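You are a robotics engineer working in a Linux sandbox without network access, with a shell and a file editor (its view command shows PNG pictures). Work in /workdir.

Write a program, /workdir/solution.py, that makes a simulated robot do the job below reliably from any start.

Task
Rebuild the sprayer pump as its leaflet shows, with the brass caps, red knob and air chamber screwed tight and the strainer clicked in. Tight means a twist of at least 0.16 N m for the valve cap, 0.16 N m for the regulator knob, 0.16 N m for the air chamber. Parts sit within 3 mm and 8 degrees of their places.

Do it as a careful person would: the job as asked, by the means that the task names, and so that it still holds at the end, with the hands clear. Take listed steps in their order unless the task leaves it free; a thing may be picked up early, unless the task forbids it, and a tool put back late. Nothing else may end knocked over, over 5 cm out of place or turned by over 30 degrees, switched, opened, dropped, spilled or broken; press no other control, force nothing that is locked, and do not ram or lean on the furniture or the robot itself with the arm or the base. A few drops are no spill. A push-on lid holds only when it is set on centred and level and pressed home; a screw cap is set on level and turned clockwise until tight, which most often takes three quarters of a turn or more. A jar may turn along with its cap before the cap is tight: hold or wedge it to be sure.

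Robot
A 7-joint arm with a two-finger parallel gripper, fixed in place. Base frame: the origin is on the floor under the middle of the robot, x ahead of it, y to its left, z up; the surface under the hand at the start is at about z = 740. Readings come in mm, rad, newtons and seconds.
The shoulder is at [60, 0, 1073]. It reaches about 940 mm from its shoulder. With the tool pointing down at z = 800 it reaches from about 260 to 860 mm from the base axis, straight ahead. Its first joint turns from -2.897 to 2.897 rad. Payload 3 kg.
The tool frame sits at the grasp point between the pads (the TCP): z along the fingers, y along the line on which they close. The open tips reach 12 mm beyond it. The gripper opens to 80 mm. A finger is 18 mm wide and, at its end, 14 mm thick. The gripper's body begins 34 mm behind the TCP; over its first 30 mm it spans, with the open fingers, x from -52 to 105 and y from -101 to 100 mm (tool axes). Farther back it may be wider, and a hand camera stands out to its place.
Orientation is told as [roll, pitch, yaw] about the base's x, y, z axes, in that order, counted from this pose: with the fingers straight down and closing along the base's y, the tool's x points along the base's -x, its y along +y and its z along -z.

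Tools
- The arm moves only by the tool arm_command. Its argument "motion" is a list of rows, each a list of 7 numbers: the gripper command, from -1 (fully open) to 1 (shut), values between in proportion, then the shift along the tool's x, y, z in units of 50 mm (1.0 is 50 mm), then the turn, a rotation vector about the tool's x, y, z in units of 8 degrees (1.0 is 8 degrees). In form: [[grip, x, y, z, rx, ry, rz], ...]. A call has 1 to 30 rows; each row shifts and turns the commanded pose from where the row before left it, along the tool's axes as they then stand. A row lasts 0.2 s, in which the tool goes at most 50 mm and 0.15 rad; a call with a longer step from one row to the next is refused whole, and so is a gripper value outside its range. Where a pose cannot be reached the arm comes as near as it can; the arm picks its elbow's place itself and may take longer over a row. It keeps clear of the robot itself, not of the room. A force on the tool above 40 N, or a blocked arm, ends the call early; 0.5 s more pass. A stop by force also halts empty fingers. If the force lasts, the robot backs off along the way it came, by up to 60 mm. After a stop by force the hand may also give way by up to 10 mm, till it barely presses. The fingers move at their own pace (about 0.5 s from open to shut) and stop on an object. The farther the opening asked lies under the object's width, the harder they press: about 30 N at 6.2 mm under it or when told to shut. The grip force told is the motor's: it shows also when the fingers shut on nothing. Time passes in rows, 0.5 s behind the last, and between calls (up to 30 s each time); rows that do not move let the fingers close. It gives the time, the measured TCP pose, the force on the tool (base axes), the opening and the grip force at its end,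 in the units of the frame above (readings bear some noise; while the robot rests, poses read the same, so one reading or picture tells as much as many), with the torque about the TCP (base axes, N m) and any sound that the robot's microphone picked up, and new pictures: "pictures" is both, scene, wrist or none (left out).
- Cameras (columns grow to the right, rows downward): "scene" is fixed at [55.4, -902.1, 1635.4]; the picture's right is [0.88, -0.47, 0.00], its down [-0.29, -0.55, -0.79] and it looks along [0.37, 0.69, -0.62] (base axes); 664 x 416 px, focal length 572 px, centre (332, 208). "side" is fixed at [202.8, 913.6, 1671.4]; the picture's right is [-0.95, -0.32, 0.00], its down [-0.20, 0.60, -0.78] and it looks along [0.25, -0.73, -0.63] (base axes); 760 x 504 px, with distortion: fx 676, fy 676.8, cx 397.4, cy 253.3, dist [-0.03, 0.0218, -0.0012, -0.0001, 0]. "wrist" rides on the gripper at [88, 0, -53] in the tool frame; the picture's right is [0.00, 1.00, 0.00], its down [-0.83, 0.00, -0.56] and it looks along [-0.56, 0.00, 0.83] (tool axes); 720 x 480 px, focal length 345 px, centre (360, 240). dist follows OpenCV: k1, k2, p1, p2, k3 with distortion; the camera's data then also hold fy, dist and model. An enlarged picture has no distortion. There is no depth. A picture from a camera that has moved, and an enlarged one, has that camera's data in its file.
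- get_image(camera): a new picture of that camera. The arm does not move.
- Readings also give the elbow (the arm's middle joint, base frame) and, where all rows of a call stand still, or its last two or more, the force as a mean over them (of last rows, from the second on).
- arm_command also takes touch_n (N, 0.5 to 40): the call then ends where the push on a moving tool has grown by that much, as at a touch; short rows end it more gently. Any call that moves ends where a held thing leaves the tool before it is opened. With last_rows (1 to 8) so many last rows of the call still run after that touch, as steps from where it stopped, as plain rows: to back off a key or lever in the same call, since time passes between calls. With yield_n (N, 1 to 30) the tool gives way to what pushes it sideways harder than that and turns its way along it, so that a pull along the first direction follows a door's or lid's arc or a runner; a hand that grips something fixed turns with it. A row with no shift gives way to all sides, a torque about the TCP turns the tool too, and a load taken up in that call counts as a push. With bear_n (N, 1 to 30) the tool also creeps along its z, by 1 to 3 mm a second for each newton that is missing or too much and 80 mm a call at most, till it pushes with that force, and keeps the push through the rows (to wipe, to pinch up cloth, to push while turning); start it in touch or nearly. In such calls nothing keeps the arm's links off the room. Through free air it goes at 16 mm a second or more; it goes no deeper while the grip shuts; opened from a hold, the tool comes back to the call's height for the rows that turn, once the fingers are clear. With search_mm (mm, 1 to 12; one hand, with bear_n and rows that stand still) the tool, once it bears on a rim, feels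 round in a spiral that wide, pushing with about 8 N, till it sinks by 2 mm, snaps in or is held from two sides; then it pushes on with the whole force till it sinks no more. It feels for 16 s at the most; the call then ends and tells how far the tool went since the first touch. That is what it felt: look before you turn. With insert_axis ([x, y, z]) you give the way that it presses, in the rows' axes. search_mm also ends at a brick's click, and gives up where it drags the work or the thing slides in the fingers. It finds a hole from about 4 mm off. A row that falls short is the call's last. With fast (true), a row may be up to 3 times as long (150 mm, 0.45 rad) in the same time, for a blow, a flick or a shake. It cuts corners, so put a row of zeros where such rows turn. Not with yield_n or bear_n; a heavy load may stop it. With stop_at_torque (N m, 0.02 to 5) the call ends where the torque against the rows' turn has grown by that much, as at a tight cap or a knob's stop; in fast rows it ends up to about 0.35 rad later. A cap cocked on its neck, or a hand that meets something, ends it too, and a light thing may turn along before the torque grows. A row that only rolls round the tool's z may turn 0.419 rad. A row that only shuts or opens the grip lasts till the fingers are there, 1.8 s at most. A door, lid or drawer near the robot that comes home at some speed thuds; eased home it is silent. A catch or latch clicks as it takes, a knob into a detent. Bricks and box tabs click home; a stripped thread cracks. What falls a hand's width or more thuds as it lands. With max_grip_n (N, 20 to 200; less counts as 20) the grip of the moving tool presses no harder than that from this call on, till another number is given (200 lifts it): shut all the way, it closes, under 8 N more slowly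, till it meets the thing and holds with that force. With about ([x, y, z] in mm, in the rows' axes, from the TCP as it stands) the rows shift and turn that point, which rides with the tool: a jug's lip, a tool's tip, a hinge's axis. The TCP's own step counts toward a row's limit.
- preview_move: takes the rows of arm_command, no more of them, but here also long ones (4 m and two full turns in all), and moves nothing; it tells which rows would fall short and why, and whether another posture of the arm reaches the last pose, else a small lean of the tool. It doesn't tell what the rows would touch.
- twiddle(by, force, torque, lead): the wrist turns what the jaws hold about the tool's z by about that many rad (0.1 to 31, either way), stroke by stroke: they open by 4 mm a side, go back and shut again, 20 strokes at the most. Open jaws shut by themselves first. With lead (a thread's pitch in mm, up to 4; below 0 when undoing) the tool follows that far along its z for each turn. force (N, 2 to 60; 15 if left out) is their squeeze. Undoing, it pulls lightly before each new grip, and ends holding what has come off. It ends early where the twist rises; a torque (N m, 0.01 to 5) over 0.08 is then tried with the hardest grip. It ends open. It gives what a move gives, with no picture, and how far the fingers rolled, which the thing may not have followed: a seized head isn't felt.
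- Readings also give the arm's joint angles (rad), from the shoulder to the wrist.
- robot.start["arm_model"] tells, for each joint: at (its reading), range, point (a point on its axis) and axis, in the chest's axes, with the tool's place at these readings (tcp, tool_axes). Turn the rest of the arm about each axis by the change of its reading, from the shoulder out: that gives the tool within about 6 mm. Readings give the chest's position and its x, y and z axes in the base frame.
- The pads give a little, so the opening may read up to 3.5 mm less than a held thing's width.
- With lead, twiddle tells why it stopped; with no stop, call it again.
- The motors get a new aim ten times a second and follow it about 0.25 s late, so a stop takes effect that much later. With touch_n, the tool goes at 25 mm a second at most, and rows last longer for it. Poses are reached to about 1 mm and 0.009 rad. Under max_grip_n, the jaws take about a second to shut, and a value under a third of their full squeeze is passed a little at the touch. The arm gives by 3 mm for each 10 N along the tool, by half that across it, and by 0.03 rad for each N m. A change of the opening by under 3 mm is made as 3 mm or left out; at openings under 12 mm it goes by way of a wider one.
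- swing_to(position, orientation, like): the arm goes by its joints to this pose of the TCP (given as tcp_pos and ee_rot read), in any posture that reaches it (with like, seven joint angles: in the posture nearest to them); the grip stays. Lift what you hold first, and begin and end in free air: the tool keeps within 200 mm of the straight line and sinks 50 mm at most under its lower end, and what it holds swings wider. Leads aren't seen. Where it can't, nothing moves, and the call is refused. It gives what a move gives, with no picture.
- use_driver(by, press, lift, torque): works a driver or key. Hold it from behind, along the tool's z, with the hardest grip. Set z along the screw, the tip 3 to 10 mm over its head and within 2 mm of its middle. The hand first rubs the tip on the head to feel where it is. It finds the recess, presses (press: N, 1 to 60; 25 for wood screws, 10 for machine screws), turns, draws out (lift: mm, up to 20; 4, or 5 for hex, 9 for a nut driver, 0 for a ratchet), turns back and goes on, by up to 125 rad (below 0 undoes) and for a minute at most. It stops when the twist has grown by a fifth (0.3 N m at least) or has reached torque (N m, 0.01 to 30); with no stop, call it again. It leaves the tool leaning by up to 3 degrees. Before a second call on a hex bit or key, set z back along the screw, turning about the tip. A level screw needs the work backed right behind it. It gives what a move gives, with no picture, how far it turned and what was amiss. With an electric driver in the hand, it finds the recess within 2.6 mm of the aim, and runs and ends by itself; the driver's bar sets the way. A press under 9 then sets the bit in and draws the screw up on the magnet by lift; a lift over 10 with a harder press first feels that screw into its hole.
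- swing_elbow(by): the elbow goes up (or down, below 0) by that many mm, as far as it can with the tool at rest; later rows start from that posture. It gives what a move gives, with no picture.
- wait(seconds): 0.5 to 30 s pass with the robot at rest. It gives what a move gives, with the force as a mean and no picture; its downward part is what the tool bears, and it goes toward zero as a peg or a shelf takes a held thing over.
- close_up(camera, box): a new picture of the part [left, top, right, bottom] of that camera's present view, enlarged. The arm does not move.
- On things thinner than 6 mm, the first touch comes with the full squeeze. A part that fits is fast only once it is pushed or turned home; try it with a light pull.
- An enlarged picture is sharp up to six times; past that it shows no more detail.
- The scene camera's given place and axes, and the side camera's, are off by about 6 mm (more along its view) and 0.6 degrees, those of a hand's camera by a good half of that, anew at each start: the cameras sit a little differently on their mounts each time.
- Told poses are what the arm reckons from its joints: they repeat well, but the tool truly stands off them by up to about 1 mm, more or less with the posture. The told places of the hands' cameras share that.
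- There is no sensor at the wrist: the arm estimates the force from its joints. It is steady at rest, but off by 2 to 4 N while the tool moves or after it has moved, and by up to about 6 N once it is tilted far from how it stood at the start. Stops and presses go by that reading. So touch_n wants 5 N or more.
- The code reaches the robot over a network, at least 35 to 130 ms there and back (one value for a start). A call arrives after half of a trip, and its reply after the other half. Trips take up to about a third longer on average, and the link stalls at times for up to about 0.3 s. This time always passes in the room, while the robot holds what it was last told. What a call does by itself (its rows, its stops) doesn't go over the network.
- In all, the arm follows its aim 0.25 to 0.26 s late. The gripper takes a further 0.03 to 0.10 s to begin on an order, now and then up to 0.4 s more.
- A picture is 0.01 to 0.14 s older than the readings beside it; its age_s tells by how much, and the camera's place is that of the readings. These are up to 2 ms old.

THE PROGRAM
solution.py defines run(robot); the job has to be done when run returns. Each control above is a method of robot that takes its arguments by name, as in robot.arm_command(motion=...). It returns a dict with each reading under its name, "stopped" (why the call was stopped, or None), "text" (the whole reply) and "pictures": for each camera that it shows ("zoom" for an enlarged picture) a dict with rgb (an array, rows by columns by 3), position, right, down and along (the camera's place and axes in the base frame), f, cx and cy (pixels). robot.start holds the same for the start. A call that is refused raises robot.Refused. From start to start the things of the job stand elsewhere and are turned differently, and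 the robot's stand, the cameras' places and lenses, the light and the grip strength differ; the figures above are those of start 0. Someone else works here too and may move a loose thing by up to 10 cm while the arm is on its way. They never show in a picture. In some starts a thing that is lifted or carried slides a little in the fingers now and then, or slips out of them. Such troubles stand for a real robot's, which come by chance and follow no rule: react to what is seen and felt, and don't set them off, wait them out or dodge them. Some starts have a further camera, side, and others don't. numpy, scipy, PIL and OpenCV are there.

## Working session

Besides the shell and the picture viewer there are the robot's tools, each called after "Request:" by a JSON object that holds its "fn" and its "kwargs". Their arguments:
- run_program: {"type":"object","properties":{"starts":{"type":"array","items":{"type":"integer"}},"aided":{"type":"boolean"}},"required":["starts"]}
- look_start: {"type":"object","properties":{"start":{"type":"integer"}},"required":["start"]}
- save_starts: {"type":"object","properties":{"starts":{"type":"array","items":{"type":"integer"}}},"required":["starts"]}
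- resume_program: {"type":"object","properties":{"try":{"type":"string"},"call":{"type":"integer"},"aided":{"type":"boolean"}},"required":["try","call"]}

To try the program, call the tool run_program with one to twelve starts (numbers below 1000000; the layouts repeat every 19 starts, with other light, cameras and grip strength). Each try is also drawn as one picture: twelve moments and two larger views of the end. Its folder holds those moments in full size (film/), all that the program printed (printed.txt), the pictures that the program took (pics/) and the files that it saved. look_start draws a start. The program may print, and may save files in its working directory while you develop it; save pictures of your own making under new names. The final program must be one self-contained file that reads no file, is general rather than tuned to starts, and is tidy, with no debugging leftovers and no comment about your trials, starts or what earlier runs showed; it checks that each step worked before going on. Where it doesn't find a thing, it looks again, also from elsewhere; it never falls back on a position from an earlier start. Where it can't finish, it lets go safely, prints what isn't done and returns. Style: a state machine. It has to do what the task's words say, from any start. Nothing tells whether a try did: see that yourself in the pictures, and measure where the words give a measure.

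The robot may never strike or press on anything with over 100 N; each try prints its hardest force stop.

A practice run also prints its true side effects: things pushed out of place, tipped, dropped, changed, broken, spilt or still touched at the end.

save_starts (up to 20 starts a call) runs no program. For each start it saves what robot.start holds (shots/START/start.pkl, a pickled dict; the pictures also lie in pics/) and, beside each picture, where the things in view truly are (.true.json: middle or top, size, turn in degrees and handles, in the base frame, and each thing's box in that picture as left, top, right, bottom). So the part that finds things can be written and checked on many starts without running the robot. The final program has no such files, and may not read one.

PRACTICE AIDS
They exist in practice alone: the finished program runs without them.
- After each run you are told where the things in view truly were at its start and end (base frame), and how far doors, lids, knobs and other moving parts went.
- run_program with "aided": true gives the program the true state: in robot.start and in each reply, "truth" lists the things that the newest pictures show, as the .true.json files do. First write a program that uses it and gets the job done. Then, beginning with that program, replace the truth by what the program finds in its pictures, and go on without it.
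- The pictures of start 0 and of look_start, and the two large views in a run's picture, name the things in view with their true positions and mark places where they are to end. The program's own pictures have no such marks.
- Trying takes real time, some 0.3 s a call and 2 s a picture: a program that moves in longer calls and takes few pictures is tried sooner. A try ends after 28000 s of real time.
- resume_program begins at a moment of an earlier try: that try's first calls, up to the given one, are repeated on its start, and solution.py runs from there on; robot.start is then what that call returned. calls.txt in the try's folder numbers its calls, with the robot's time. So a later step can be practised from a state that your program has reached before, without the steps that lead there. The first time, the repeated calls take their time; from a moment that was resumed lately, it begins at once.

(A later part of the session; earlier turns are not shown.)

```bash
cd /workdir && cat dev/t55.py dev/t56.py dev/deck2.py dev/rp.py build.sh; ls
```

```text
import sys; sys.path.insert(0,'dev')
from rp import *
from collections import defaultdict
from multiprocessing import Pool
def ratio(part,view):
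    light, spots = lightness(view), view.on_plane(view.grid(), part.bottom + 18.0)[..., :2]
    inside = np.linalg.norm(spots - part.centre[:2], axis=-1) < 9.0
    slopes = sum(np.gradient(light, axis=i)[inside, None] * unit(np.gradient(spots, axis=i)[inside]) for i in (0, 1))
    s, axes = np.linalg.eigh(np.cov(slopes.T)); return s[1]/s[0], np.sqrt(s[1])*view.scale(part.centre)
def one(f):
    out=[]
    try: D=pickle.load(open(f,'rb'))
    except Exception: return out
    for x in D['rec']:
        if x['what']=='exam' and x['kind'].split()[-1] in ('spring','ball','cage'):
            k=[k for k in KINDS if k.name==x['kind']][0]; t=x['truth']
            v=View(UN(x['pic']),x['mount'],x['cast'])
            out.append(((k.name, 'none' if not t else 'any' if k is BALL else 'lying' if 45<t['tilt']<135 else 'up'),ratio(Part(k,x['centre'],x['axis']),v)))
    return out
G=defaultdict(list)
with Pool(4) as p:
    for o in p.map(one,sorted(glob.glob('runs/*/rec.pkl'))):
        for k,r in o: G[k].append(r)
for k,r in G.items(): print(k,len(r),np.percentile(r,(0,10,50,90,100),axis=0).T.round(2).tolist())
# how a lying spring shows in wide and close views when only the last five kinds are left
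import sys; sys.path.insert(0,'dev')
from rp import *
from multiprocessing import Pool
def one(a):
    s,c=a; c=np.array(c,float); r=Run(f'068_start{s}'); b=r.bench; b.upset={SPRING}
    b.fitted=[Part.resting(k,b.pump.rim(p),UP,b.pump.origin[2]+HOME[k]) for k,p in STEPS[:15]]; out=[]
    for f in r.files[-int(sys.argv[1]):]:
        v=r.view(f)
        if not v.shows(v.project(c),25): continue
        S=b.sight(v,80.0)
        if S.shown_share(Part(SPRING,c,UP))<0.9: continue
        S.hidden|=~S.covered(Part(SPRING,c,UP).points(),20)
        P=[p for p in find_parts(S,b) if apart(p.centre,c)<15]
        out.append(f"{v.scale(c):.1f}:"+(f"{P[0].kind.name[-4:]}{'L' if P[0].lying else 'U'}{P[0].match:.2f}" if P else '-'))
    return f'{s} '+' '.join(out)
with Pool(3) as p: print('\n'.join(p.map(one,[(104,(504,-15,750)),(105,(557,12,750)),(108,(432,-348,750))])))

# ---- test: let cage, plunger and spring fall on their sides into the nooks of the deck
def setup(job):
    rng=np.random.default_rng(job.seed); insert=job.insert; left={CAGE:2,PLUNGER:2,SPRING:2}
    job.todo=[s for s in STEPS if s[1] in ('regulator','valve 2') and s[0] is not KNOB]
    def f():
        key=job.todo[0]; arm=job.arm
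        if left.get(key[0]):
            left[key[0]]-=1; pump=job.bench.pump; job.setbacks=0; job.tried=[]
            spot=pump.place((rng.uniform(-10,10),rng.uniform(19,28)*rng.choice([-1,1]),0))
            yaw=yaw_at(spot,pump.heading+rng.choice([0,0,0.5,1.57,-0.7])); pitch=0.95 if abs(yaw-pump.heading)<1 else 0.8
            pose=make_pose(spot+UP*38-tool_axes(yaw,pitch)@job.held.centre,yaw,pitch)
            pose=raised(pose,max(job.bench.terrain(1.0).shortfall(placed(hand_points(round(arm.opening+6)),pose)),0))
            job.travel(raised(pose,30)); arm.lower(pose[2],6.0,3.0); arm.open(arm.opening+6); arm.rise(50); arm.aim[4]=0; arm.anchor()
            L(f'INJECT #{job.robot.n}',key[0].name)
            raise Trouble('the part has slipped out of the fingers')
        return insert()
    job.insert=f
_print=lambda *a: None
"""helpers: pictures of a run"""
import sys,pickle,json,glob,cv2,numpy as np; sys.path.insert(0,'/workdir/dev')
from lib import *
from mont import mont
def UN(p): return {**p,'rgb':cv2.imdecode(p['rgb'],1)}
class Run:
    def __init__(s,name):
        s.d=f'/workdir/runs/{name}'; s.D=pickle.load(open(s.d+'/rec.pkl','rb')); r=s.D['rec'][0]
        s.mount,s.cast=r['mount'],r['cast']; s.bench=Bench(Pump(*s.D['pump']),Leaflet(*s.D['leaflet']))
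        s.files=sorted(glob.glob(s.d+'/pics/*.png'),key=lambda f:int(f.split('/')[-1].split('_')[0]))
    def view(s,f):
        j=json.load(open(f[:-4]+'.json')); j={k:np.array(v) if isinstance(v,list) else v for k,v in j.items()}
        j['rgb']=cv2.imread(f)[...,::-1]; return View(j,s.mount,s.cast)
def draw(im,v,p,c=(0,255,0)):
    for pts,_,_ in p.outline(v):
        for x in v.project(pts): cv2.circle(im,tuple(int(a) for a in x),1,c,-1)
    return im
def bgr(v): return np.ascontiguousarray(v.rgb[...,::-1]).astype(np.uint8)
#!/bin/bash
# with snippets: dev build; without: the clean program (notes stripped)
cd /workdir; cat src/*.py > dev/lib.py
if [ $# -gt 0 ]; then cat dev/lib.py "$@" > solution.py; else python - <<'PY'
import re
s=open('dev/lib.py').read()
s=s.replace('\n    def note(self, *what):\n        pass\n','')
s=re.sub(r'(?m)^ +self\.note\(.*\)\n','',s)
open('solution.py','w').write(s)
PY
fi
build.sh
dev
pics
runs
shots
solution.py
src
start0
```

```bash
cd /workdir && sed -n 40,290p src/70_job.py
```

```text
class State(Enum):
    FIND_PUMP = auto()      # locates the pump and calibrates the hand camera on its ports
    SURVEY = auto()         # looks the table over for the loose parts
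    CHOOSE = auto()         # picks out the part to take next
    EXAMINE = auto()        # measures it from close by
    PICK = auto()           # takes it
    PUT_DOWN = auto()       # stands it up, or puts it where it is easier to get at
    INSERT = auto()         # brings it to its port
    SCREW = auto()          # turns it tight
    PRESS = auto()          # pushes it till it clicks
    CHECK = auto()          # makes sure that it is home
    STRAIGHTEN = auto()     # sets the plunger and its spring upright
    NUDGE = auto()          # helps a seat or the ring down if it has stuck on the way
    REGRIP = auto()         # puts the fingers round any other part that is not home
    TAKE_OFF = auto()       # takes it off again
    SEARCH = auto()         # looks for a part that has fallen on the pump
    DRAG = auto()           # draws a seat out of a nook
    SHOVE = auto()          # pushes a taller part out of one
    RESCUE = auto()         # takes it from there
    RECOVER = auto()        # gets the hand clear after a setback
    LEAVE = auto()          # lets go and goes up
    END = auto()


class Job:
    """The state machine: each state is a method that gives the next state."""

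    def __init__(self, robot):
        self.robot, self.arm, self.kinematics = robot, Arm(robot), Kinematics(robot.start)
        self.mount, self.cast = np.zeros(6), View(robot.start["pictures"]["wrist"]).colour_cast()
        self.bench = self.planner = None
        self.calibrated = self.surveyed = False
        self.first_looks = []               # poses round the pump, with what they showed before any part was touched
        self.todo, self.setbacks = list(STEPS), 0
        self.part = self.grasp = None       # the part in question and how it is taken
        self.out_of_turn = False            # whether it is only moved, before its own step is due
        self.doubted = None                 # where it stood when it last seemed to have been moved
        self.held = None                    # the same part in the tool's frame, while it is in the hand
        self.at_port = False                # whether it may have been left at its port
        self.fast = False                   # whether it has been felt to be tight, or heard to click
        self.lost_at = None                 # where to look first for a part that has gone
        self.tried = []                     # the yaws at which the hand has tried to rescue it

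    def run(self):
        state = State.FIND_PUMP
        while state is not State.END:
            try:
                state = getattr(self, state.name.lower())()
            except Exception as trouble:    # whatever went wrong, the hand must still be got clear
                print(f"{state.name.lower()}: {trouble}")
                self.arm.take_stock()
                self.setbacks += 1
                state = State.END if state is State.LEAVE else State.RECOVER
            if self.setbacks > PATIENCE and state not in (State.LEAVE, State.END):
                state = State.LEAVE
        for kind, port in self.todo:
            print(f"not done: the {kind.name} at the {port} port")

    # ---- looking and moving

    def picture(self):
        return View(self.robot.get_image(camera="wrist")["pictures"]["wrist"], self.mount, self.cast)

    def zoom(self, points, margin=0.0):
        """An enlarged picture of some points and what lies within a margin round them."""
        eye = self.arm.pos + self.arm.axes @ (CAMERA_AT + CAMERA_AXES @ self.mount[:3])
        seen = (points - eye) @ self.arm.axes @ CAMERA_AXES
        wide = self.robot.start["pictures"]["wrist"]
        pixels = (wide["cx"], wide["cy"]) + wide["f"] * seen[:, :2] / seen[:, 2:]
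        pad, size = wide["f"] * margin / seen[:, 2].mean(), np.array(np.shape(wide["rgb"])[1::-1])
        low = np.clip(pixels.min(axis=0) - pad, 0, size - 40)
        high = np.clip(pixels.max(axis=0) + pad, low + 40, size)
        reply = self.robot.close_up(camera="wrist", box=[int(v) for v in (*low, *high)])
        return View(reply["pictures"]["zoom"], self.mount, self.cast)

    def sight_of(self, part, margin):
        return self.bench.sight(self.zoom(part.points(), margin), self.arm.opening)

    def travel(self, goal, opening=None, rest=2):
        """Goes to a pose over everything in the way."""
        arm = self.arm
        widest = max(arm.opening, opening or 0.0)
        poses = self.planner.route(arm.aim, goal, widest, self.held)
        if poses is None:
            self.withdraw()
            poses = self.planner.route(arm.aim, goal, widest, self.held)
        if poses is None:
            raise Trouble("there is no free way")
        step = 45.0 if self.held is None else 30.0
        if poses[0][2] > arm.aim[2] + 1.0:
            arm.follow(poses[0], step=20.0)
        arm.width = arm.width if opening is None else opening
        if poses[-1][2] > goal[2] + 1.0:
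            arm.follow(*poses, step=step, rest=1)
            arm.follow(goal, step=15.0, rest=rest)
        else:
            arm.follow(*poses, goal, step=step, rest=rest)

    def withdraw(self):
        """Goes up and swings the arm into an easy posture."""
        arm = self.arm
        arm.rise(max(TABLE_Z + 210.0 - arm.aim[2], 1.0), step=20.0)
        arm.aim = make_pose(level(bearing(arm.pos)) * 500.0 + UP * (TABLE_Z + 260.0), bearing(arm.pos))
        arm.anchor(self.kinematics.solve(arm.aim))

    def look_at(self, spot, height, yaw=None):
        """Takes the camera over a spot, and there lets the arm regain its usual posture.

        After a setback it stands off to one side or another, since a glare may have spoilt the last look.
        """
        arm = self.arm
        yaw = bearing(spot) + np.clip(arm.aim[3] - bearing(spot), -1.6, 3.2) if yaw is None else yaw
        off = level(2.4 * self.setbacks / 0.5) * 25.0 * (self.setbacks > 1.0)
        self.travel(self.planner.look_pose(spot, yaw, 60.0, height, off), 60.0)
        posture = self.kinematics.solve(arm.aim)
        if posture is not None and abs(posture - arm.joints).max() > 0.35:
            arm.anchor(posture)

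    def hover(self, eye, yaw, pitch):
        """Takes the camera to a place high over the table, drawn in as far as the reach demands."""
        pump = self.bench.pump
        pose = camera_pose(pump.place(eye), pump.heading + yaw, pitch)
        for _ in range(20):
            if self.kinematics.reaches_past(pose, 15.0):
                break
            pose[:3] -= 10.0 * level(bearing(pose))
        self.travel(pose, 80.0)

    def carried(self):
        """The held part, in the base frame."""
        return in_room(self.held, self.arm.pos, self.arm.axes)

    def release(self, width):
        """Lets the held part go and rises clear of it."""
        arm, top = self.arm, self.carried().points()[:, 2].max()
        arm.open(width)
        self.held = None
        arm.rise(max(top + TIP + 8.0 - arm.pos[2], 8.0))

    def fitted_part(self, step=None):
        """The part of a step, by default of the present one, where it is to end."""
        kind, port = step or self.todo[0]
        return Part.resting(kind, self.bench.pump.rim(port), UP, self.bench.pump.origin[2] + HOME[kind])

    def over_port(self, height, yaw, opening):
        """Brings the empty fingertips to a height over the rim of the present step's port."""
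        rim = self.bench.pump.rim(self.todo[0][1])
        self.travel(make_pose(rim + UP * (height + TIP), yaw_at(rim, yaw)), opening)
        return rim

    # ---- finding things

    def find_pump(self):
        arm = self.arm
        arm.rise(max(TABLE_Z + 200.0 - arm.aim[2], 1.0), step=30.0)
        arm.anchor()
        views = [View(self.robot.start["pictures"][camera]) for camera in ("wrist", "scene")]
        if self.setbacks:
            side = (0.0, 0.5, -0.5)[self.setbacks % 3]
            arm.follow(make_pose(at_height(level(side) * 520.0, 1120.0), side), rest=2)
            views = [self.picture(), View(self.robot.get_image(camera="scene")["pictures"]["scene"])]
        _, pump = max(map(spot_pump, views), key=lambda found: found[0])
        if pump is None:
            raise Trouble("the pump is not in sight")
        self.bench = Bench(pump)
        self.planner, views, self.first_looks = Planner(self.kinematics, self.bench), [], []
        for eye, yaw, pitch in PORT_VIEWS:
            self.hover(eye, yaw, pitch)
            views.append(self.zoom(pump.place(corners((-65.0, -105.0, 20.0), (65.0, 105.0, 55.0)))))
            self.first_looks.append((arm.aim.copy(), self.picture()))
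        pump, mount, agree = calibrate(views, pump)
        if agree < 0.7:
            raise Trouble("the pump's ports are not where they seemed")
        for _, view in self.first_looks:
            view.remount(mount)
        self.bench.pump, self.mount, self.calibrated, self.setbacks = pump, mount, True, 0
        return State.SURVEY

    def survey(self):
        """Looks where a part was lost, then over the table, then from other sides, till no part is missing."""
        bench, places = self.bench, TABLE_VIEWS + FURTHER_VIEWS
        if not self.surveyed:
            views = []
            for place in TABLE_VIEWS:
                self.hover(*place)
                views.append(self.picture())
            bench.leaflet = Leaflet.find([Sight(view, 80.0) for view in views[:3]], bench.pump)
            for view in views:
                bench.update(bench.sight(view, 80.0))
            self.surveyed, places = True, FURTHER_VIEWS
        if self.lost_at is not None:
            spot, self.lost_at = at_height(self.lost_at, bench.pump.origin[2]), None
            self.look_at(spot, 280.0)
            bench.update(bench.sight(self.picture(), 60.0))
            if self.part.kind in bench.missing() and apart(spot, bench.pump.origin) < BOUNCE:
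                return State.SEARCH
        for place in places:
            if not bench.missing():
                break
            self.hover(*place)
            bench.update(bench.sight(self.picture(), 80.0))
        return State.CHOOSE

    def choose(self):
        """Takes on the easiest part of the kind that is due, or else one that has to be moved first."""
        if not self.todo:
            return State.LEAVE
        planner, (kind, _) = self.planner, self.todo[0]
        stock = self.bench.stock(kind)
        if not stock and self.bench.surplus() and self.setbacks < 6.0:      # it may have been taken for another kind
            self.grasp, self.part, self.out_of_turn = None, replace(self.bench.surplus()[0], kind=kind), False
            return State.EXAMINE
        if not stock:
            self.bench.refuted, self.at_port = [], True     # it may have fallen into its place
            self.setbacks += 1
            raise Trouble(f"no {kind.name} is in sight")

        def options(parts, shift_only):
            self.out_of_turn = shift_only
            return [(grasp, part) for part in parts if (grasp := planner.grasp(part, shift_only=shift_only))]

        found = (options(self.walled_in_later(), True) or options(stock, False)
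                 or options([blocker for part in stock for blocker in planner.blockers(part)], True))
        if found:
            self.grasp, self.part = max(found, key=lambda o: (o[0].purpose is Purpose.FIT, o[0].merit + o[1].trust))
        else:
            print(f"no {kind.name} seems within reach")
            self.grasp, self.part, self.out_of_turn, planner.thorough = None, stock[0], False, True
            self.setbacks += 1
            if self.setbacks > 2.0 and kind in self.bench.upset:
                return self.lose(self.part.centre)
        return State.EXAMINE

    def walled_in_later(self):
        """The parts of the last steps that the arm could not get at over the tall knob and strainer."""
        if self.setbacks > 3 or (KNOB, "regulator") not in self.todo[1:]:
            return []
        fitted = [self.fitted_part(step) for step in STEPS[:-1]]
        later = Planner(self.kinematics, replace(self.bench, loose=[], fitted=fitted))
        return [part for kind in (STRAINER, CHAMBER) for part in self.bench.stock(kind) if later.grasp(part) is None]

    def examine(self):
        """Looks at the chosen part and its neighbours from close by, and plans the grasp anew."""
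        bench, guess, yaw = self.bench, self.part, self.grasp and self.grasp.pose[3]
        self.look_at(guess.centre, 180.0, yaw)
        bench.update(bench.sight(self.picture(), self.arm.opening))
        sight = self.sight_of(guess, 22.0)
        found = [by_pattern(part, sight, bench.left(CAGE)) for part in find_parts(sight, bench) if overlap(part, guess)]
        found = [part for part in found if part.match > 0.4]
        bench.swap([part for part in bench.loose if overlap(part, guess)])
```

```bash
cd /workdir && sed -n 290,500p src/70_job.py
```

```text
        bench.swap([part for part in bench.loose if overlap(part, guess)])
        if not found:
            print(f"the {guess.kind.name} is not where it was")
            bench.refuted += [guess] if guess.match and guess.trust < CLOSE_TRUST else []
            self.setbacks += 0.5
            return self.lose(guess.centre) if guess.kind in bench.missing() else State.SURVEY
        part = found[0]
        if part.kind in LIES_FROM and not part.lying:
            part.axis = -UP if shows_foot(replace(part, axis=UP), sight.view) else UP
        self.part = replace(part, trust=part.match * 1.5)
        self.note("exam", sight)
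        bench.swap([], [self.part])
        if part.kind is not guess.kind:
            self.setbacks += 0.5
            return State.SURVEY
        if part.lying and part.kind in LIES_FROM:
            self.tell_ends(guess.axis)
        self.grasp = self.planner.grasp(self.part, yaw, self.out_of_turn)
        return State.PICK if self.grasp else State.CHOOSE

    def tell_ends(self, likely):
        """Finds out which end of a lying cage, cap or knob is its top, by a slanting look at one of them."""
        part = self.part
        part.axis = np.copysign(1.0, part.axis @ likely) * part.axis
        for end in (part.axis, -part.axis):
            pose = camera_pose(part.centre + 185.0 * UP + 125.0 * end, yaw_at(part.centre, np.arctan2(*-end[1::-1])))
            if self.planner.can_look_from(pose, 60.0):
                self.travel(pose, 60.0)
                part.axis = -end if shows_foot(replace(part, axis=end), self.zoom(part.points(), 14.0)) else end
                self.note(f"ends {part.axis.round(1)}")
                return

    # ---- handling a part

    def pick(self):
        part = self.part
        self.come_over()
        sight = self.sight_of(part, 12.0)
        self.bench.hide_foreground(sight, part)
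        self.note("pre", sight)
        if has_moved(part, sight) and (self.doubted is None or apart(self.doubted, part.centre) > 1.5):
            print(f"the {part.kind.name} seems to have been moved")
            self.doubted = part.centre
            self.setbacks += 0.5
            return State.EXAMINE
        self.straddle()
        self.lift()
        return State.INSERT if self.grasp.purpose is Purpose.FIT else State.PUT_DOWN

    def come_over(self):
        """Brings the open fingers just over the part."""
        grasp = self.grasp
        clear = self.bench.terrain(4.0).shortfall(placed(hand_points(grasp.opening), grasp.pose))
        above = max(clear, self.part.points()[:, 2].max() - grasp.pose[2] + TIP + 6.0)
        self.travel(raised(grasp.pose, above), grasp.opening)

    def straddle(self):
        """Lowers them round it. For the flat ring they go on till they touch what it lies on."""
        arm = self.arm
        if arm.lower(self.grasp.pose[2] + 2.0, 9.0, 5.0):
            raise Trouble("the fingers have met something")
        arm.rise(-2.0, rest=1)
        arm.settle(self.grasp.pose[:3], 0.4)
        if self.part.kind is RING:
            floor = self.part.bottom + lowest_tip(arm.aim[4])
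            if arm.land(floor - 1.5, 6.0) > floor + 2.2:
                raise Trouble("the fingers stand on the ring or on something beside it")
            arm.ease_off()

    def lift(self):
        arm, part = self.arm, self.part
        if not arm.close(self.grasp.span):
            raise Trouble(f"the fingers hold no {part.kind.name}")
        self.held = in_hand(part, arm.pos, arm.axes)
        if abs(self.held.centre[1]) < RING_WALL / 2:
            self.held.centre[1] = 0.0           # the fingers have centred it
        self.bench.swap([part])
        arm.rise(12.0, step=6.0)

    def put_down(self):
        arm = self.arm
        pose = self.planner.put_down(self.held, self.grasp.purpose, arm.aim)
        self.travel(raised(pose, 10.0))
        self.note("down")
        arm.lower(pose[2] - 0.5, 6.0, 1.5)
        part = self.planner.come_to_rest(self.carried(), self.grasp.purpose)
        self.release(self.grasp.opening + 2.0)
        self.setbacks += 0.5
        if not self.part.match:     # it has not been seen how it sat in the fingers
            self.lost_at = part.centre
            return State.SURVEY
        self.bench.swap([], [part])
        return State.CHOOSE

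    def insert(self):
        arm, bench, (kind, port) = self.arm, self.bench, self.todo[0]
        rim, reach = bench.pump.rim(port), self.held.at(0.0)[2]
        tops = [part.at(part.kind.height)[2] for part in bench.fitted if apart(part.centre, rim) < 10.0]
        entry = max([rim[2], *tops])
        foot, opening = bench.pump.origin[2] + SET_ON.get(kind, HOME[kind]), self.grasp.span + 6.0
        if kind in DROPPED:
            foot = max(foot, rim[2] + TIP - reach)
            opening = 16.0 if kind is RING else max(opening, 2.0 * NECK_RADIUS + 5.0)
        pose = self.planner.stance(self.held, at_height(rim, foot), opening, arm.aim[3])
        self.travel(raised(pose, entry - foot + 13.0), rest=1)
        self.note("over")
        if kind in (SEAT, RING):
            pose[:3] -= self.shift_in_hand()
        arm.heard, self.at_port = "", True
        if not arm.lower(pose[2] + entry - foot + 2.0, 9.0, 4.0):
            arm.follow(make_pose(at_height(pose, arm.aim[2]), pose[3]), rest=1)
            arm.settle(raised(pose, entry - foot + 1.5)[:3], 0.25)
        high = arm.land(pose[2] - 2.0) - pose[2]
        self.note(f"in high {high:.1f}")
        if high > SEATED and kind is not RING:
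            arm.feel_for_hole(8.0, 5.0)
            high = arm.land(pose[2] - 2.0) - pose[2]
            self.note(f"felt high {high:.1f} off {(arm.pos - pose[:3])[:2].round(1)}")
            if high > SEATED:
                raise Trouble(f"the {kind.name} does not go in")
        if kind is STRAINER:
            return State.PRESS
        arm.ease_off()
        if kind in SCREWED:
            return State.SCREW
        self.release(opening)
        return State.CHECK

    def shift_in_hand(self):
        """By how much the ring has shifted in the fingers. A seat that has shifted would jam, so it is taken anew."""
        part = self.carried()
        seen, agree = fit_outline(part, [self.sight_of(part, 8.0)], np.eye(3)[:2], spread=2.5)
        shift = seen.centre - part.centre
        self.note(f"shift {(shift @ self.arm.axes)[:2].round(1)} {agree:.2f}")
        if part.kind is RING:
            return shift * (agree > 0.35)
        if (agree < 0.6 or np.linalg.norm(shift) > 1.8) and self.setbacks < 3:
            raise Trouble("the seat has slid in the fingers")
        return np.zeros(3)

    def screw(self):
        arm, part = self.arm, self.fitted_part()
        self.held, arm.span, self.fast, stops = None, None, False, 0
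        for _ in range(STROKES):
            tight = False
            if arm.twiddle(by=float(max(STROKE[1] - arm.joints[6], 0.3)), force=20.0, torque=TWIST, lead=LEAD):
                tight, stops = arm.feel_twist(LEAST_TWIST), stops + 1
                self.note(f"tight {tight}")
            self.fast = arm.let_go(self.grasp.span + 9.0) and tight     # peeling a pad off may have loosened it
            if self.fast or stops > 2:
                break
            arm.roll_to(STROKE[0])
        arm.rise(part.at(part.kind.height)[2] + TIP + 16.0 - arm.pos[2])
        arm.aim[4] = 0.0
        arm.anchor()
        return State.CHECK

    def press(self):
        arm, start = self.arm, self.arm.aim.copy()
        while "snap" not in arm.heard and arm.force[2] < 31.0 and arm.aim[2] > start[2] - 20.0:
            arm.push(1.5, rest=2)
        self.note(f"pressed {arm.heard}")
        arm.ease_off()
        self.fast = "snap" in arm.heard
        if not self.fast:
            raise Trouble("the strainer has not clicked")
        self.release(self.grasp.span + 6.0)
        return State.CHECK

    def check(self):
        part = self.fitted_part()
        high = self.look_into_port(part) if part.kind in MARKS else self.feel_for_top(part)
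        if abs(high) < 2.3 and (self.fast or part.kind not in (*SCREWED, STRAINER)):
            return State.STRAIGHTEN if part.kind is SPRING else self.tick_off()
        self.setbacks += 1
        self.part = replace(part, centre=part.centre + UP * max(high, 0.0))
        print(f"the {part.kind.name} is not {'home' if high > -2.3 else 'at its port'}")
        if high <= -2.3 or part.kind is RING or self.setbacks % 5.0 >= 4.0:
            return self.lose(part.centre)
        return State.NUDGE if part.kind in MARKS else State.REGRIP

    def tick_off(self):
        """Ends the present step; gives the state in which the next one begins."""
        self.bench.fitted.append(self.fitted_part())
        self.todo.pop(0)
        self.setbacks, self.at_port, self.fast, self.planner.thorough, self.tried = 0, False, False, False, []
        return State.CHOOSE

    def look_into_port(self, part):
        """By how much a sunken part seems too high: 0 if it is home, far below that if it is not there.

        One that lies on the rim can seem home from one side, so after any doubt it has to from two.
        """
        rim, first, passes = self.bench.pump.rim(self.todo[0][1]), self.arm.aim[3], 0
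        slant = 0.47 if part.kind is RING else 10.0 / (rim[2] - self.bench.pump.origin[2] - BORE_FLOOR)
        for turn in (0.0, 1.1, 2.2):
            yaw = yaw_at(rim, first - np.copysign(turn, first - bearing(rim) - YAW_MIDDLE))
            self.travel(camera_pose(rim + 185.0 * (UP - slant * level(yaw)), yaw), 60.0)
            view = self.zoom(part.points(), 22.0)
            shares = mark_shares(part, rim, view)
            self.note(f"check {np.round(shares, 2)} {port_share(part, rim, view):.2f}", view)
            passes += min(shares) > 0.7
            if passes == (2 if turn or self.setbacks else 1):
                return 0.0
        return rim[2] - part.bottom if part.kind is not BALL and port_share(part, rim, view) > 0.08 else -np.inf

    def feel_for_top(self, part):
        """By how much the top of a part that stands out of its port is too high."""
        arm, top = self.arm, part.at(part.kind.height)
        rim = self.bench.pump.rim(self.todo[0][1])
        if apart(arm.pos, top) > 10.0 or abs(arm.aim[4]) > 0.1:
```

```bash
cd /workdir && cat src/35_parts.py src/45_station.py
```

```text
# ----------------------------------------------------------------------------------- the parts

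def drum(radius, low, high, bevel=0.8):
    return (low, radius - bevel), (low + bevel, radius), (high - bevel, radius), (high, radius - bevel)


def dome(radius, middle, rise, first=0.0):
    return tuple((middle + rise * np.sin(a), radius * np.cos(a)) for a in np.arange(first, 1.51, 0.25))


@dataclass(frozen=True, eq=False)
class Kind:
    """A body of revolution, told from the end that goes into the pump first: its foot."""
    name: str
    count: int
    pieces: tuple           # convex pieces: (colour, profile of (height, radius))
    faces: tuple = ()       # discs on its ends: (colour, height, radius, 1 if they face up, else -1)
    lean: float = 0.0       # how its axis rises when it lies on its side
    core: float = 1.0       # the share of its size that shows its colour; the rest mirrors the table

    @cached_property
    def profile(self):
        return np.concatenate([profile for _, profile in self.pieces])

    @cached_property
    def height(self):
        return self.profile[:, 0].max()

    @cached_property
    def radius(self):
        return self.profile[:, 1].max()


SEAT = Kind("valve seat", 4, (("blue", drum(11.0, 0.0, 9.0)),), (("any", 9.0, 5.5, 1), ("any", 0.0, 5.5, -1)))
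BALL = Kind("valve ball", 4, (("steel", ((0.0, 0.1), *dome(8.0, 8.0, 8.0, first=-1.5), (16.0, 0.1))),), core=0.85)
CAGE = Kind("valve cage", 3, (("steel", drum(11.0, 0.0, 22.3)),),
            (("white", 22.3, 10.3, 1), ("dark", 22.4, 4.0, 1), ("white", 0.0, 10.3, -1), ("steel", -0.1, 9.0, -1)))
CAP = Kind("valve cap", 3, (("brass", drum(18.3, 0.0, 22.0)),), (("gleam", 22.0, 17.3, 1),))
PLUNGER = Kind("regulator plunger", 1, (("brass", drum(10.8, 0.0, 10.5)), ("brass", drum(5.9, 9.5, 29.0))),
               (("gleam", 10.5, 10.0, 1), ("gleam", 29.0, 5.0, 1)), lean=-0.25)
SPRING = Kind("regulator spring", 1, (("steel", drum(10.3, 0.0, 22.0)),),
              (("hollow", 22.0, 7.5, 1), ("hollow", 0.0, 7.5, -1)), core=0.94)
KNOB = Kind("regulator knob", 1, (("red", drum(18.6, 0.0, 40.0)),))
STRAINER = Kind("strainer", 1, (("mesh", ((0.0, 1.0),) + drum(10.7, 1.6, 22.0)), ("green", drum(14.9, 21.2, 31.4)),
                                ("green", drum(6.5, 30.0, 52.3, bevel=1.4))), lean=0.2)
RING = Kind("sealing ring", 1, (("black", drum(19.9, 0.0, 4.0)),), (("any", 4.0, 15.5, 1),))
CHAMBER = Kind("air chamber", 1, (("steel", drum(20.8, 0.0, 13.5)),
                                  ("yellow", ((12.7, 21.0), (13.7, 21.9)) + dome(21.9, 59.4, 14.7))))
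KINDS = (SEAT, BALL, CAGE, CAP, PLUNGER, SPRING, KNOB, STRAINER, RING, CHAMBER)


@dataclass(eq=False)
class Part:
    kind: Kind
    centre: np.ndarray
    axis: np.ndarray        # from its foot to its top
    match: float = 0.0      # how well it fitted the picture that it was found in, up to 1
    trust: float = 0.0      # the same, weighed by how good a picture of it that was

    @classmethod
    def resting(cls, kind, spot, axis, floor):
        part = cls(kind, np.array(spot, float), np.array(axis, float))
        part.centre[2] += floor - part.bottom
        return part

    def at(self, height):
        """The point of the axis at a height over the foot."""
        return self.centre + self.axis * (height - self.kind.height / 2)

    @property
    def bottom(self):
        heights, radii = self.kind.profile.T
        return self.at(0.0)[2] + np.min(heights * self.axis[2] - radii * np.hypot(*self.axis[:2]))

    @property
    def upright(self):
        return self.axis[2] > 0.9

    @property
    def lying(self):
        return abs(self.axis[2]) < 0.7

    @property
    def inverted(self):
        return self.axis[2] < -0.9

    def laid(self):
        """Its axis once it has come to rest on its side."""
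        return unit(at_height(self.axis, 0.0)) * np.cos(self.kind.lean) + UP * np.sin(self.kind.lean)

    def rings(self, profile, count=32):
        """Points round the axis, for each (height, radius) of a profile."""
        x, y, z = self.axis
        side = unit(np.array([-z, 0.0, x] if abs(z) > 0.7 else [y, -x, 0.0]))
        spokes = circle(count)[:, :2] @ [side, np.cross(self.axis, side)]
        return np.concatenate([self.at(height) + radius * spokes for height, radius in profile])

    def points(self, count=16):
        return self.rings(self.kind.profile, count)

    def coloured(self, profile, count):
        """Rings round as much of it as shows its colour, which is its upper part."""
        top = at_height(self.centre, 2.0 * self.centre[2] - self.bottom)
        return top + (self.rings(profile, count) - top) * self.kind.core

    def layers(self, eye):
        """The colours and points of its pieces and of the faces turned to an eye, farthest first."""
        eye_height = (eye - self.at(0.0)) @ self.axis
        layers = [((profile[0][0] + profile[-1][0]) / 2, colour, profile) for colour, profile in self.kind.pieces]
        layers += [(height, colour, [(height, radius)]) for colour, height, radius, side in self.kind.faces
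                   if (eye_height - height) * side > 0]
        layers.sort(key=lambda layer: -abs(layer[0] - eye_height))
        return [(colour, self.coloured(profile, 24)) for _, colour, profile in layers]

    def outline(self, view, spacing=1.0):
        """Points along its outline in a view, their outward normals there and their colours."""
        shells = [self.coloured(profile, 48) for _, profile in self.kind.pieces]
        shells = [points[hull(view.project(points))] for points in shells]
        borders = [view.project(points).astype(np.float32) for points in shells]
        found = []
        for (colour, _), loop, border in zip(self.kind.pieces, shells, borders):
            loop = np.vstack([loop, loop[:1]])
            run = np.r_[0.0, np.cumsum(np.linalg.norm(np.diff(view.project(loop), axis=0), axis=1))]
            stations = np.arange(0.0, run[-1], spacing * view.scale(self.centre))
            points = np.column_stack([np.interp(stations, run, column) for column in loop.T])
            pixels = view.project(points)
            free = [all(other is border or cv2.pointPolygonTest(other, tuple(pixel), False) < 0 for other in borders)
                    for pixel in pixels]
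            found.append((points[free], outward(pixels)[free], colour))
        return found


def hull(pixels):
    return cv2.convexHull(pixels.astype(np.float32), returnPoints=False)[:, 0]


def paint(canvas, pixels, value=1):
    """Fills the convex hull of pixels."""
    border = np.clip(pixels[hull(pixels)], -1e6, 1e6)
    cv2.fillConvexPoly(canvas, np.round(border * 16).astype(np.int32), value, shift=4)
    return canvas

# --------------------------------------------------------------------------------- the station

@dataclass
class Block:
    """An upright prism with rounded corners that stands on the table; in the pump's frame."""
    middle: tuple
    half: tuple             # half length and width, without the rounding
    rounding: float
    top: float
    colours: tuple = ()     # the colours of parts that cannot be told from it
    turn: float = 0.0

    def points(self, margin=0.0):
        ring = circle(24) @ turn_z(np.pi / 24)
        ring = np.sign(ring) * (*self.half, 0.0) + ring * (self.rounding + margin)
        ring = ring @ turn_z(self.turn).T + (*self.middle, 0.0)
        return np.vstack([ring, ring + UP * self.top])

    def holds(self, spot, margin=0.0):
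        return np.all(abs((spot[:2] - self.middle) @ turn_z(self.turn)[:2, :2]) < np.add(self.half, margin))


GREYS = ("steel", "white", "dark", "black", "mesh", "gleam", "hollow")
METALS = GREYS + ("brass", "yellow")
COLOURS = METALS + ("blue", "green", "red")
RED_PLATE = Block((0.0, 0.0), PLATE[:2], 0.0, PLATE[2], ("red",))
RING_BAR = Block((16.0, -175.0), (22.0, 8.5), 0.0, 15.0)
RACK = Block((-15.0, 237.0), (13.0, 88.0), 0.0, 12.0)
FIXTURES = [RED_PLATE, RING_BAR, RACK,
            Block((16.0, -175.0), (22.0, 22.0), 0.0, 4.0),              # the foot of the ring's stand
            Block((0.0, 0.0), (45.0, 85.0), 4.0, 21.0, METALS),         # the pump's body
            Block((-34.0, -103.0), (1.0, 15.0), 8.0, 26.0, METALS)]     # its outlet
FIXTURES += [Block((x, 0.0), half, radius, top, METALS * (top == 28.0))     # its round pipes
             for x, half in ((-34.0, (0.0, 64.0)), (34.0, (0.0, 72.0)), (0.0, (34.0, 0.0)))
             for radius, top in ((8.5, 24.5), (6.8, 28.0), (4.0, PIPE_TOP))]
FIXTURES += [Block((x, y), (0.0, 0.0), 6.0, 10.0, GREYS) for x in (-52.0, 52.0) for y in (-101.0, 101.0)]
FIXTURES += [Block((x, y), (0.0, 0.0), radius, top, METALS) for x, y, rim in PORTS.values()
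             for radius, top in ((20.0, 36.0), (NECK_RADIUS + 0.5, rim))]
TABLE_AREA = ((-418.0, -560.0), (370.0, 438.0))
# What stands at the neighbouring places of the bench, and the wall behind it.
OTHER_JOBS = [Block((10.0, -660.0), (105.0, 205.0), 0.0, 35.0, COLOURS),
              Block((270.0, -700.0), (120.0, 215.0), 0.0, 270.0, COLOURS),
              Block((0.0, 700.0), (400.0, 220.0), 0.0, 50.0), Block((0.0, 850.0), (400.0, 220.0), 0.0, 150.0),
              Block((270.0, 780.0), (120.0, 215.0), 0.0, 270.0), Block((875.0, 0.0), (500.0, 2000.0), 0.0, 2000.0)]


@dataclass
class Leaflet:
    """The leaning leaflet and its prop; in the pump's frame."""
    foot: tuple = (152.0, 0.0, 0.0)     # the middle of its lower edge
    turn: float = 0.0
    SLOPE, LENGTH, HALF_WIDTH, DEPTH = 1.035, 305.0, 215.0, 200.0
    RISE = np.array([np.cos(SLOPE), 0.0, np.sin(SLOPE)])

    def place(self, points):
        return np.asarray(points) @ turn_z(self.turn).T + self.foot

    def points(self):
        return self.place([corner + (0.0, side * self.HALF_WIDTH, 0.0) for side in (1, -1)
                           for corner in (np.zeros(3), self.RISE * self.LENGTH, level(0.0) * self.DEPTH)])

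    def blocks(self):
        steps = np.r_[np.arange(0.0, 40.0, 1.0), np.arange(40.0, self.DEPTH + 1.0, 4.0)]
        return [Block(self.place(((near + far) / 2, 0.0, 0.0))[:2], ((far - near) / 2, self.HALF_WIDTH), 0.0,
                      min(far * np.tan(self.SLOPE), self.LENGTH * self.RISE[2]), turn=self.turn)
                for near, far in zip(steps, steps[1:])]

    @classmethod
    def find(cls, sights, pump):
        """The place at which its edges best part paper from wood."""
        edge = [((0.0, y, 0.0), cls.RISE, -level(0.0)) for y in np.arange(-190.0, 191.0, 20.0)]
        edge += [(cls.RISE * up + (0.0, side * cls.HALF_WIDTH, 0.0), (0.0, -side, 0.0), (0.0, side, 0.0))
                 for up in np.arange(10.0, 150.0, 12.0) for side in (1.0, -1.0)]
        points, inward, outside = np.moveaxis(np.array(edge), 1, 0)
        papers = [cv2.GaussianBlur(sight.like["steel"], (0, 0), 1.5) for sight in sights]

        def contrast(leaflet):
            total = 0.0
            for sight, paper in zip(sights, papers):
                on, off = (sight.view.project(pump.place(leaflet.place(points + gap * way)))
                           for way in (inward, outside))
                total += np.sum((sample(paper, on) - sample(paper, off))[sight.decides(on, "steel")])
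            return total

        best = cls()
        for step, counts, gap in ((6.0, (10, 0, 6), 5.0), (5.0, (0, 40, 0), 4.0), (2.0, (3, 2, 3), 4.0),
                                  (0.7, (3, 1, 3), 1.5)):
            steps = np.stack(np.meshgrid(*(np.arange(-n, n + 1) * step for n in counts)), axis=-1).reshape(-1, 3)
            best = max((cls(np.add(best.foot, (x, y, 0.0)), best.turn + turn / 250.0) for x, y, turn in steps),
                       key=contrast)
        return best


def finger_shells(opening):
    """The corners of the fingers' convex pieces, in the tool's frame."""
    pad = corners((-9.0, 0.0, -6.0), (9.0, 14.0, TIP))
    link = np.vstack([corners((-9.0, 1.0, -5.0), (9.0, 15.0, -6.0)), corners((-11.0, 0.0, -24.0), (11.0, 28.0, -42.0))])
    return [(shell + (0.0, opening / 2, 0.0)) * (1.0, side, 1.0) for shell in (pad, link) for side in (1.0, -1.0)]


# ------------------------------------------------------------------------------- finding parts

def ramp(values, low, high):
    return np.clip(2.0 * (values - low) / (high - low) - 1.0, -1.0, 1.0)


def local_mean(image, weights, size):
    """The weighted mean of an image over about size pixels round each pixel."""
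    shape = image.shape[::-1]
    small = [cv2.resize(layer.astype(np.float32), (shape[0] // 8, shape[1] // 8), interpolation=cv2.INTER_AREA)
             for layer in (image * weights, weights)]
    total, share = (cv2.GaussianBlur(layer, (0, 0), size / 8.0) + 0.01 * layer.mean() for layer in small)
    return cv2.resize(total / share, shape)


def likeness(view):
    """For each colour how much each pixel looks like it, from -1 to 1, judged against the wood near it."""
    red, blue, light = view.tints()
    warmth, yellowness = red - blue, -blue - 1.15 * red
    size = 25.0 * view.scale(view.on_plane(np.array([view.width, view.height]) / 2, TABLE_Z))
    wood = (abs(yellowness) < 0.08) & (abs(warmth - 0.47) < 0.13)
    if wood.mean() > 0.03:
        wood_warmth, light = local_mean(warmth, wood, size), light - local_mean(light, wood, size)
    else:
        wood_warmth, light = 0.5, light - np.median(light)
    every = np.minimum.reduce
    like = {"steel": every([ramp(warmth, wood_warmth - 0.02, wood_warmth - 0.17), ramp(warmth, -0.2, -0.05),
                            ramp(yellowness, 0.3, 0.15)]),
            "blue": every([ramp(blue, -0.1, 0.16), ramp(red, 0.3, 0.0)]),
            "green": every([ramp(red, -0.02, -0.35), ramp(blue, 0.05, -0.15)]),
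            "red": every([ramp(red, 0.36, 0.7), ramp(blue, -0.9, -0.5)]),
            "brass": every([ramp(yellowness, 0.12, 0.36), ramp(yellowness, 1.3, 1.0), ramp(red, -0.2, -0.08)]),
            "yellow": every([ramp(yellowness, 0.4, 0.9), ramp(red, -0.2, -0.08)])}
    like["red"] = np.maximum(like["red"], every([ramp(red + blue, 0.08, 0.24), ramp(red, 0.08, 0.2),
                                                 ramp(light, 0.0, 0.3)]))   # a glare turns it pink
    like["white"] = every([like["steel"], ramp(light, 0.1, 0.5)])
    like["dark"] = every([like["steel"], ramp(light, 0.5, 0.1)])
    like["black"] = every([like["steel"], ramp(light, 0.0, -0.3)])
    like["hollow"] = np.minimum(ramp(light, 0.8, 0.4), 0.8)
    like["mesh"] = np.maximum(like["steel"], like["green"])
    like["gleam"] = np.maximum.reduce([like["brass"], every([ramp(light, 0.4, 0.7), ramp(red, 0.3, 0.15)]),
                                       ramp(view.rgb[..., 1], 215.0, 245.0)])
    return like


class Sight:
    """A view, what its pixels look like, and where other things leave that undecided (likeness 0)."""

    def __init__(self, view, opening):
        self.view, self.like = view, likeness(view)
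        self.hidden = np.zeros((view.height, view.width), bool)
        self.vague = {colour: self.hidden.copy() for colour in COLOURS}
        axes = view.told @ CAMERA_AXES.T
        tcp = view.picture["position"] - axes @ CAMERA_AT
        for shell in finger_shells(opening):
            self.hidden |= self.covered(tcp + shell @ axes.T, 0.7 if shell[:, 2].max() > 0 else 3.0)

    def covered(self, points, margin=0.0):
        """The pixels that a convex thing covers, with a margin in mm."""
        depths = (points - self.view.eye) @ self.view.axes[:, 2] - 5.0
        front, back = points[depths > 0], points[depths <= 0]
        if not len(front):
            return np.zeros_like(self.hidden)
        shares = depths[depths > 0][:, None] / (depths[depths > 0][:, None] - depths[depths <= 0])
        cuts = front[:, None] + shares[..., None] * (back - front[:, None])
        mask = paint(np.zeros(self.hidden.shape, np.uint8), self.view.project(np.vstack([front, *cuts])))
        size = 2 * int(round(min(margin * self.view.scale(points.mean(axis=0)), 20.0))) + 1
        return cv2.dilate(mask, np.ones((size, size), np.uint8)) > 0

    def ignore(self, points, colours=COLOURS, margin=1.5):
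        mask = self.covered(points, margin)
        for colour in colours:
            self.vague[colour] |= mask

    def evidence(self, colour):
        return np.where(self.hidden | (self.vague[colour] & (self.like[colour] > -0.5)), 0.0, self.like[colour])

    def decides(self, pixels, colour):
        columns, rows = np.round(np.clip(pixels, 0, (self.view.width - 1, self.view.height - 1))).astype(int).T
        return self.view.shows(pixels) & ~self.hidden[rows, columns] & ~self.vague[colour][rows, columns]

    def face_of(self, part):
        """Pixels spread over a part's picture, for each of its pieces with its colour."""
        inner = [(colour, [(h, r * share) for h, r in profile[1:-1] for share in (0.75, 0.9)])
                 for colour, profile in part.kind.pieces]
        return [(colour, self.view.project(part.coloured(profile, 12))) for colour, profile in inner]

    def shown_share(self, part):
        return float(np.mean(np.concatenate([self.decides(pixels, colour) for colour, pixels in self.face_of(part)])))

    def colour_share(self, part):
        """The share of a part's picture that has the part's colour."""
        return float(np.mean(np.concatenate([sample(self.like["gleam" if colour == "brass" else colour], pixels) > -0.3
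                                             for colour, pixels in self.face_of(part)])))


def resting_axes(kind, upset):
    """The ways in which a kind can rest, each with a weight for how likely that is; upset if one has had a fall."""
    if kind in (BALL, RING):
        return [(UP, 1.0)]
    turns = np.arange(12 if kind in (SEAT, SPRING, CAGE, CAP, KNOB) else 24) * np.pi / 12
    weight = 1.0 if kind in (STRAINER, CHAMBER) else 0.85 if upset else 0.65
    lying = [(level(turn) * np.cos(kind.lean) + UP * np.sin(kind.lean), weight) for turn in turns]
    return [(UP, 1.0)] + lying + [(-UP, 0.8)] * (upset and kind is CAGE)


def explain_blob(sight, evidence, box, bench):
    """The parts that best account for the colours in a box of a view, best first."""
    view, (left, top, width, height) = sight.view, box
    middle = np.array([left + width / 2, top + height / 2])
    shrink = min(1.0, 1.2 / view.scale(view.on_plane(middle, TABLE_Z)))
    density = (shrink * view.scale(view.on_plane(middle, TABLE_Z))) ** 2
    size = (np.array([width, height]) * shrink + 70 * np.sqrt(density)).astype(int)
    offset = size / 2 - middle * shrink
    warp = np.column_stack([np.eye(2) * shrink, offset])
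    inside = np.zeros(size[::-1], bool)
    low = (np.array([left, top]) * shrink + offset).astype(int)
    high = (size / 2 + np.array([width, height]) * shrink / 2).astype(int)
    inside[low[1] - 2:high[1] + 3, low[0] - 2:high[0] + 3] = True
    maps = {colour: cv2.warpAffine(image, warp, tuple(map(int, size))) for colour, image in evidence.items()}
    maps = {colour: np.where(inside, image, np.minimum(image, 0.0)) for colour, image in maps.items()}

    guesses = []
    for kind in bench.unfitted():
        main = max(kind.pieces, key=lambda piece: max(r for _, r in piece[1]))[0]
        shown = maps[main] if main != "brass" else maps["gleam"]
        if np.sum(shown > 0) / density < 0.5 * (kind.core * kind.radius) ** 2:
            continue
        for axis, weight in resting_axes(kind, kind in bench.upset):
            part = Part.resting(kind, view.on_plane(middle, TABLE_Z + kind.radius), axis, TABLE_Z)
            layers = [(colour, view.project(points) * shrink) for colour, points in part.layers(view.eye)]
            every = np.vstack([pixels for _, pixels in layers])
            corner = every.min(axis=0)
            labels = np.zeros((every.max(axis=0) - corner + 2).astype(int)[::-1], np.uint8)
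            if np.any(np.array(labels.shape[::-1]) >= size):
                continue
            for colour, pixels in layers:
                paint(labels, pixels - corner, 99 if colour == "any" else COLOURS.index(colour) + 1)
            masks = {COLOURS[label - 1]: (labels == label).astype(np.float32)
                     for label in np.unique(labels) if 0 < label < 99}
            weight *= 1.2 if "dark" in masks else 1.0
            guesses.append((part, weight, masks, labels > 0, view.project(part.centre) * shrink - corner))

    found = []
    while guesses and len(found) < 6:
        leaders, alive = {}, []
        for guess in guesses:
            part, weight, masks, cover, anchor = guess
            scores = sum(cv2.matchTemplate(maps[colour], mask, cv2.TM_CCORR) for colour, mask in masks.items())
            _, score, _, place = cv2.minMaxLoc(scores)
            match = score / sum(mask.sum() for mask in masks.values())
            if match > 0.3:
                alive.append(guess)
                entry = (weight * match ** 1.5 * cover.sum(), match, place, guess)
                group = part.kind, round(part.axis[2])
                leaders[group] = max(leaders.get(group, entry), entry, key=lambda e: e[0])
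        guesses, finalists = alive, []
        for score, match, place, (part, _, _, cover, anchor) in sorted(leaders.values(), key=lambda e: -e[0])[:3]:
            pixel, rise = (place + anchor - offset) / shrink, part.centre[2] - TABLE_Z
            part = replace(part, centre=view.on_plane(pixel, bench.floor_at(view, pixel, rise) + rise))
            part, agree = fit_resting(part, [sight])
            finalists.append((score * (0.3 + agree), replace(part, match=float(np.sqrt(match * agree))), place, cover))
        if not finalists:
            break
        _, part, (x, y), cover = max(finalists, key=lambda entry: entry[0])
        found.append(part)
        taken = np.zeros(inside.shape, np.uint8)
        taken[y:y + cover.shape[0], x:x + cover.shape[1]] = cover
        rim = cv2.dilate(taken, np.ones((3, 3), np.uint8)) > 0
        maps = {colour: np.where(rim, np.where(taken, -0.4, 0.0), image).astype(np.float32)
                for colour, image in maps.items()}
    return found


def find_parts(sight, bench):
    """All loose parts that a sight shows."""
    evidence = {colour: sight.evidence(colour).astype(np.float32) for colour in COLOURS}
    coloured = (np.max([evidence[colour] for colour in COLOURS if colour != "hollow"], axis=0) > 0.2).astype(np.uint8)
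    coloured = cv2.morphologyEx(coloured, cv2.MORPH_CLOSE, np.ones((3, 3)))
    count, _, stats, middles = cv2.connectedComponentsWithStats(coloured)
    found, view = [], sight.view
    for box, middle in zip(stats[1:count], middles[1:count]):
        scale = view.scale(view.on_plane(middle, TABLE_Z))
        if scale > 0.5 and box[4] / scale ** 2 > 60.0 and max(box[2:4]) / scale < 250.0:
            found += explain_blob(sight, evidence, box[:4], bench)
    return found


def fit_outline(part, sights, shifts, turns=(), reaches=(3.0, 1.5, 1.0), spread=4.0):
    """Moves a part along shifts and about turns till its outline lies on the edges in the sights.

    Gives the moved part and the share of the outline to be seen that agrees with it.
    """
    total = np.zeros(len(shifts) + len(turns))
    agree = 0.0
    for reach in reaches:
        slopes, misses, looked = [], [], 0
        for sight in sights:
            view = sight.view
            scale = view.scale(part.centre)
            for points, normals, colour in part.outline(view):
                pixels = view.project(points)
                image = sight.like["gleam" if colour == "brass" else colour]
                seen, strength = probe(-image, pixels, normals, max(reach * scale, 1.5), max(0.25 * scale, 0.7))
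                clear = sight.decides(pixels + normals * 0.5 * scale, colour)
                good = clear & (strength > 0.08)
                looked += clear.sum()
                moves = [*shifts, *(np.cross(turn, points - part.centre) / 20.0 for turn in turns)]
                slopes.append(np.column_stack([np.sum((view.project(points + 0.1 * move) - pixels) * normals, axis=1)
                                               for move in moves])[good] / (0.1 * scale))
                misses.append(np.sum((seen - pixels) * normals, axis=1)[good] / scale)
        slopes, misses = np.vstack(slopes), np.concatenate(misses)
        slopes = np.column_stack([slopes, np.ones(len(slopes))])    # blur makes an outline swell or shrink
        prior = np.diag([1.0 / spread ** 2] * len(total) + [max(0.5, 0.5 * scale ** 2)])
        step = np.zeros(len(total) + 1)
        for _ in range(8):
            weights = 1.0 / (1.0 + ((misses - slopes @ step) / (0.3 * reach)) ** 2)
            step = np.linalg.solve((slopes.T * weights) @ slopes + prior,
                                   (slopes.T * weights) @ misses - prior @ np.r_[total, 0.0])
        total += step[:-1]
        agree = np.sum(abs(misses - slopes @ step) < max(0.5, 1.5 / scale)) / max(looked, 20)
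        turn = Rotation.from_rotvec(step[len(shifts):-1] @ np.reshape(turns, (-1, 3)) / 20.0)
        part = replace(part, centre=part.centre + step[:len(shifts)] @ shifts, axis=turn.apply(part.axis))
    return part, float(agree)


def fit_resting(part, sights):
    return fit_outline(part, sights, np.eye(3)[:2], [UP] if part.lying else [])
```

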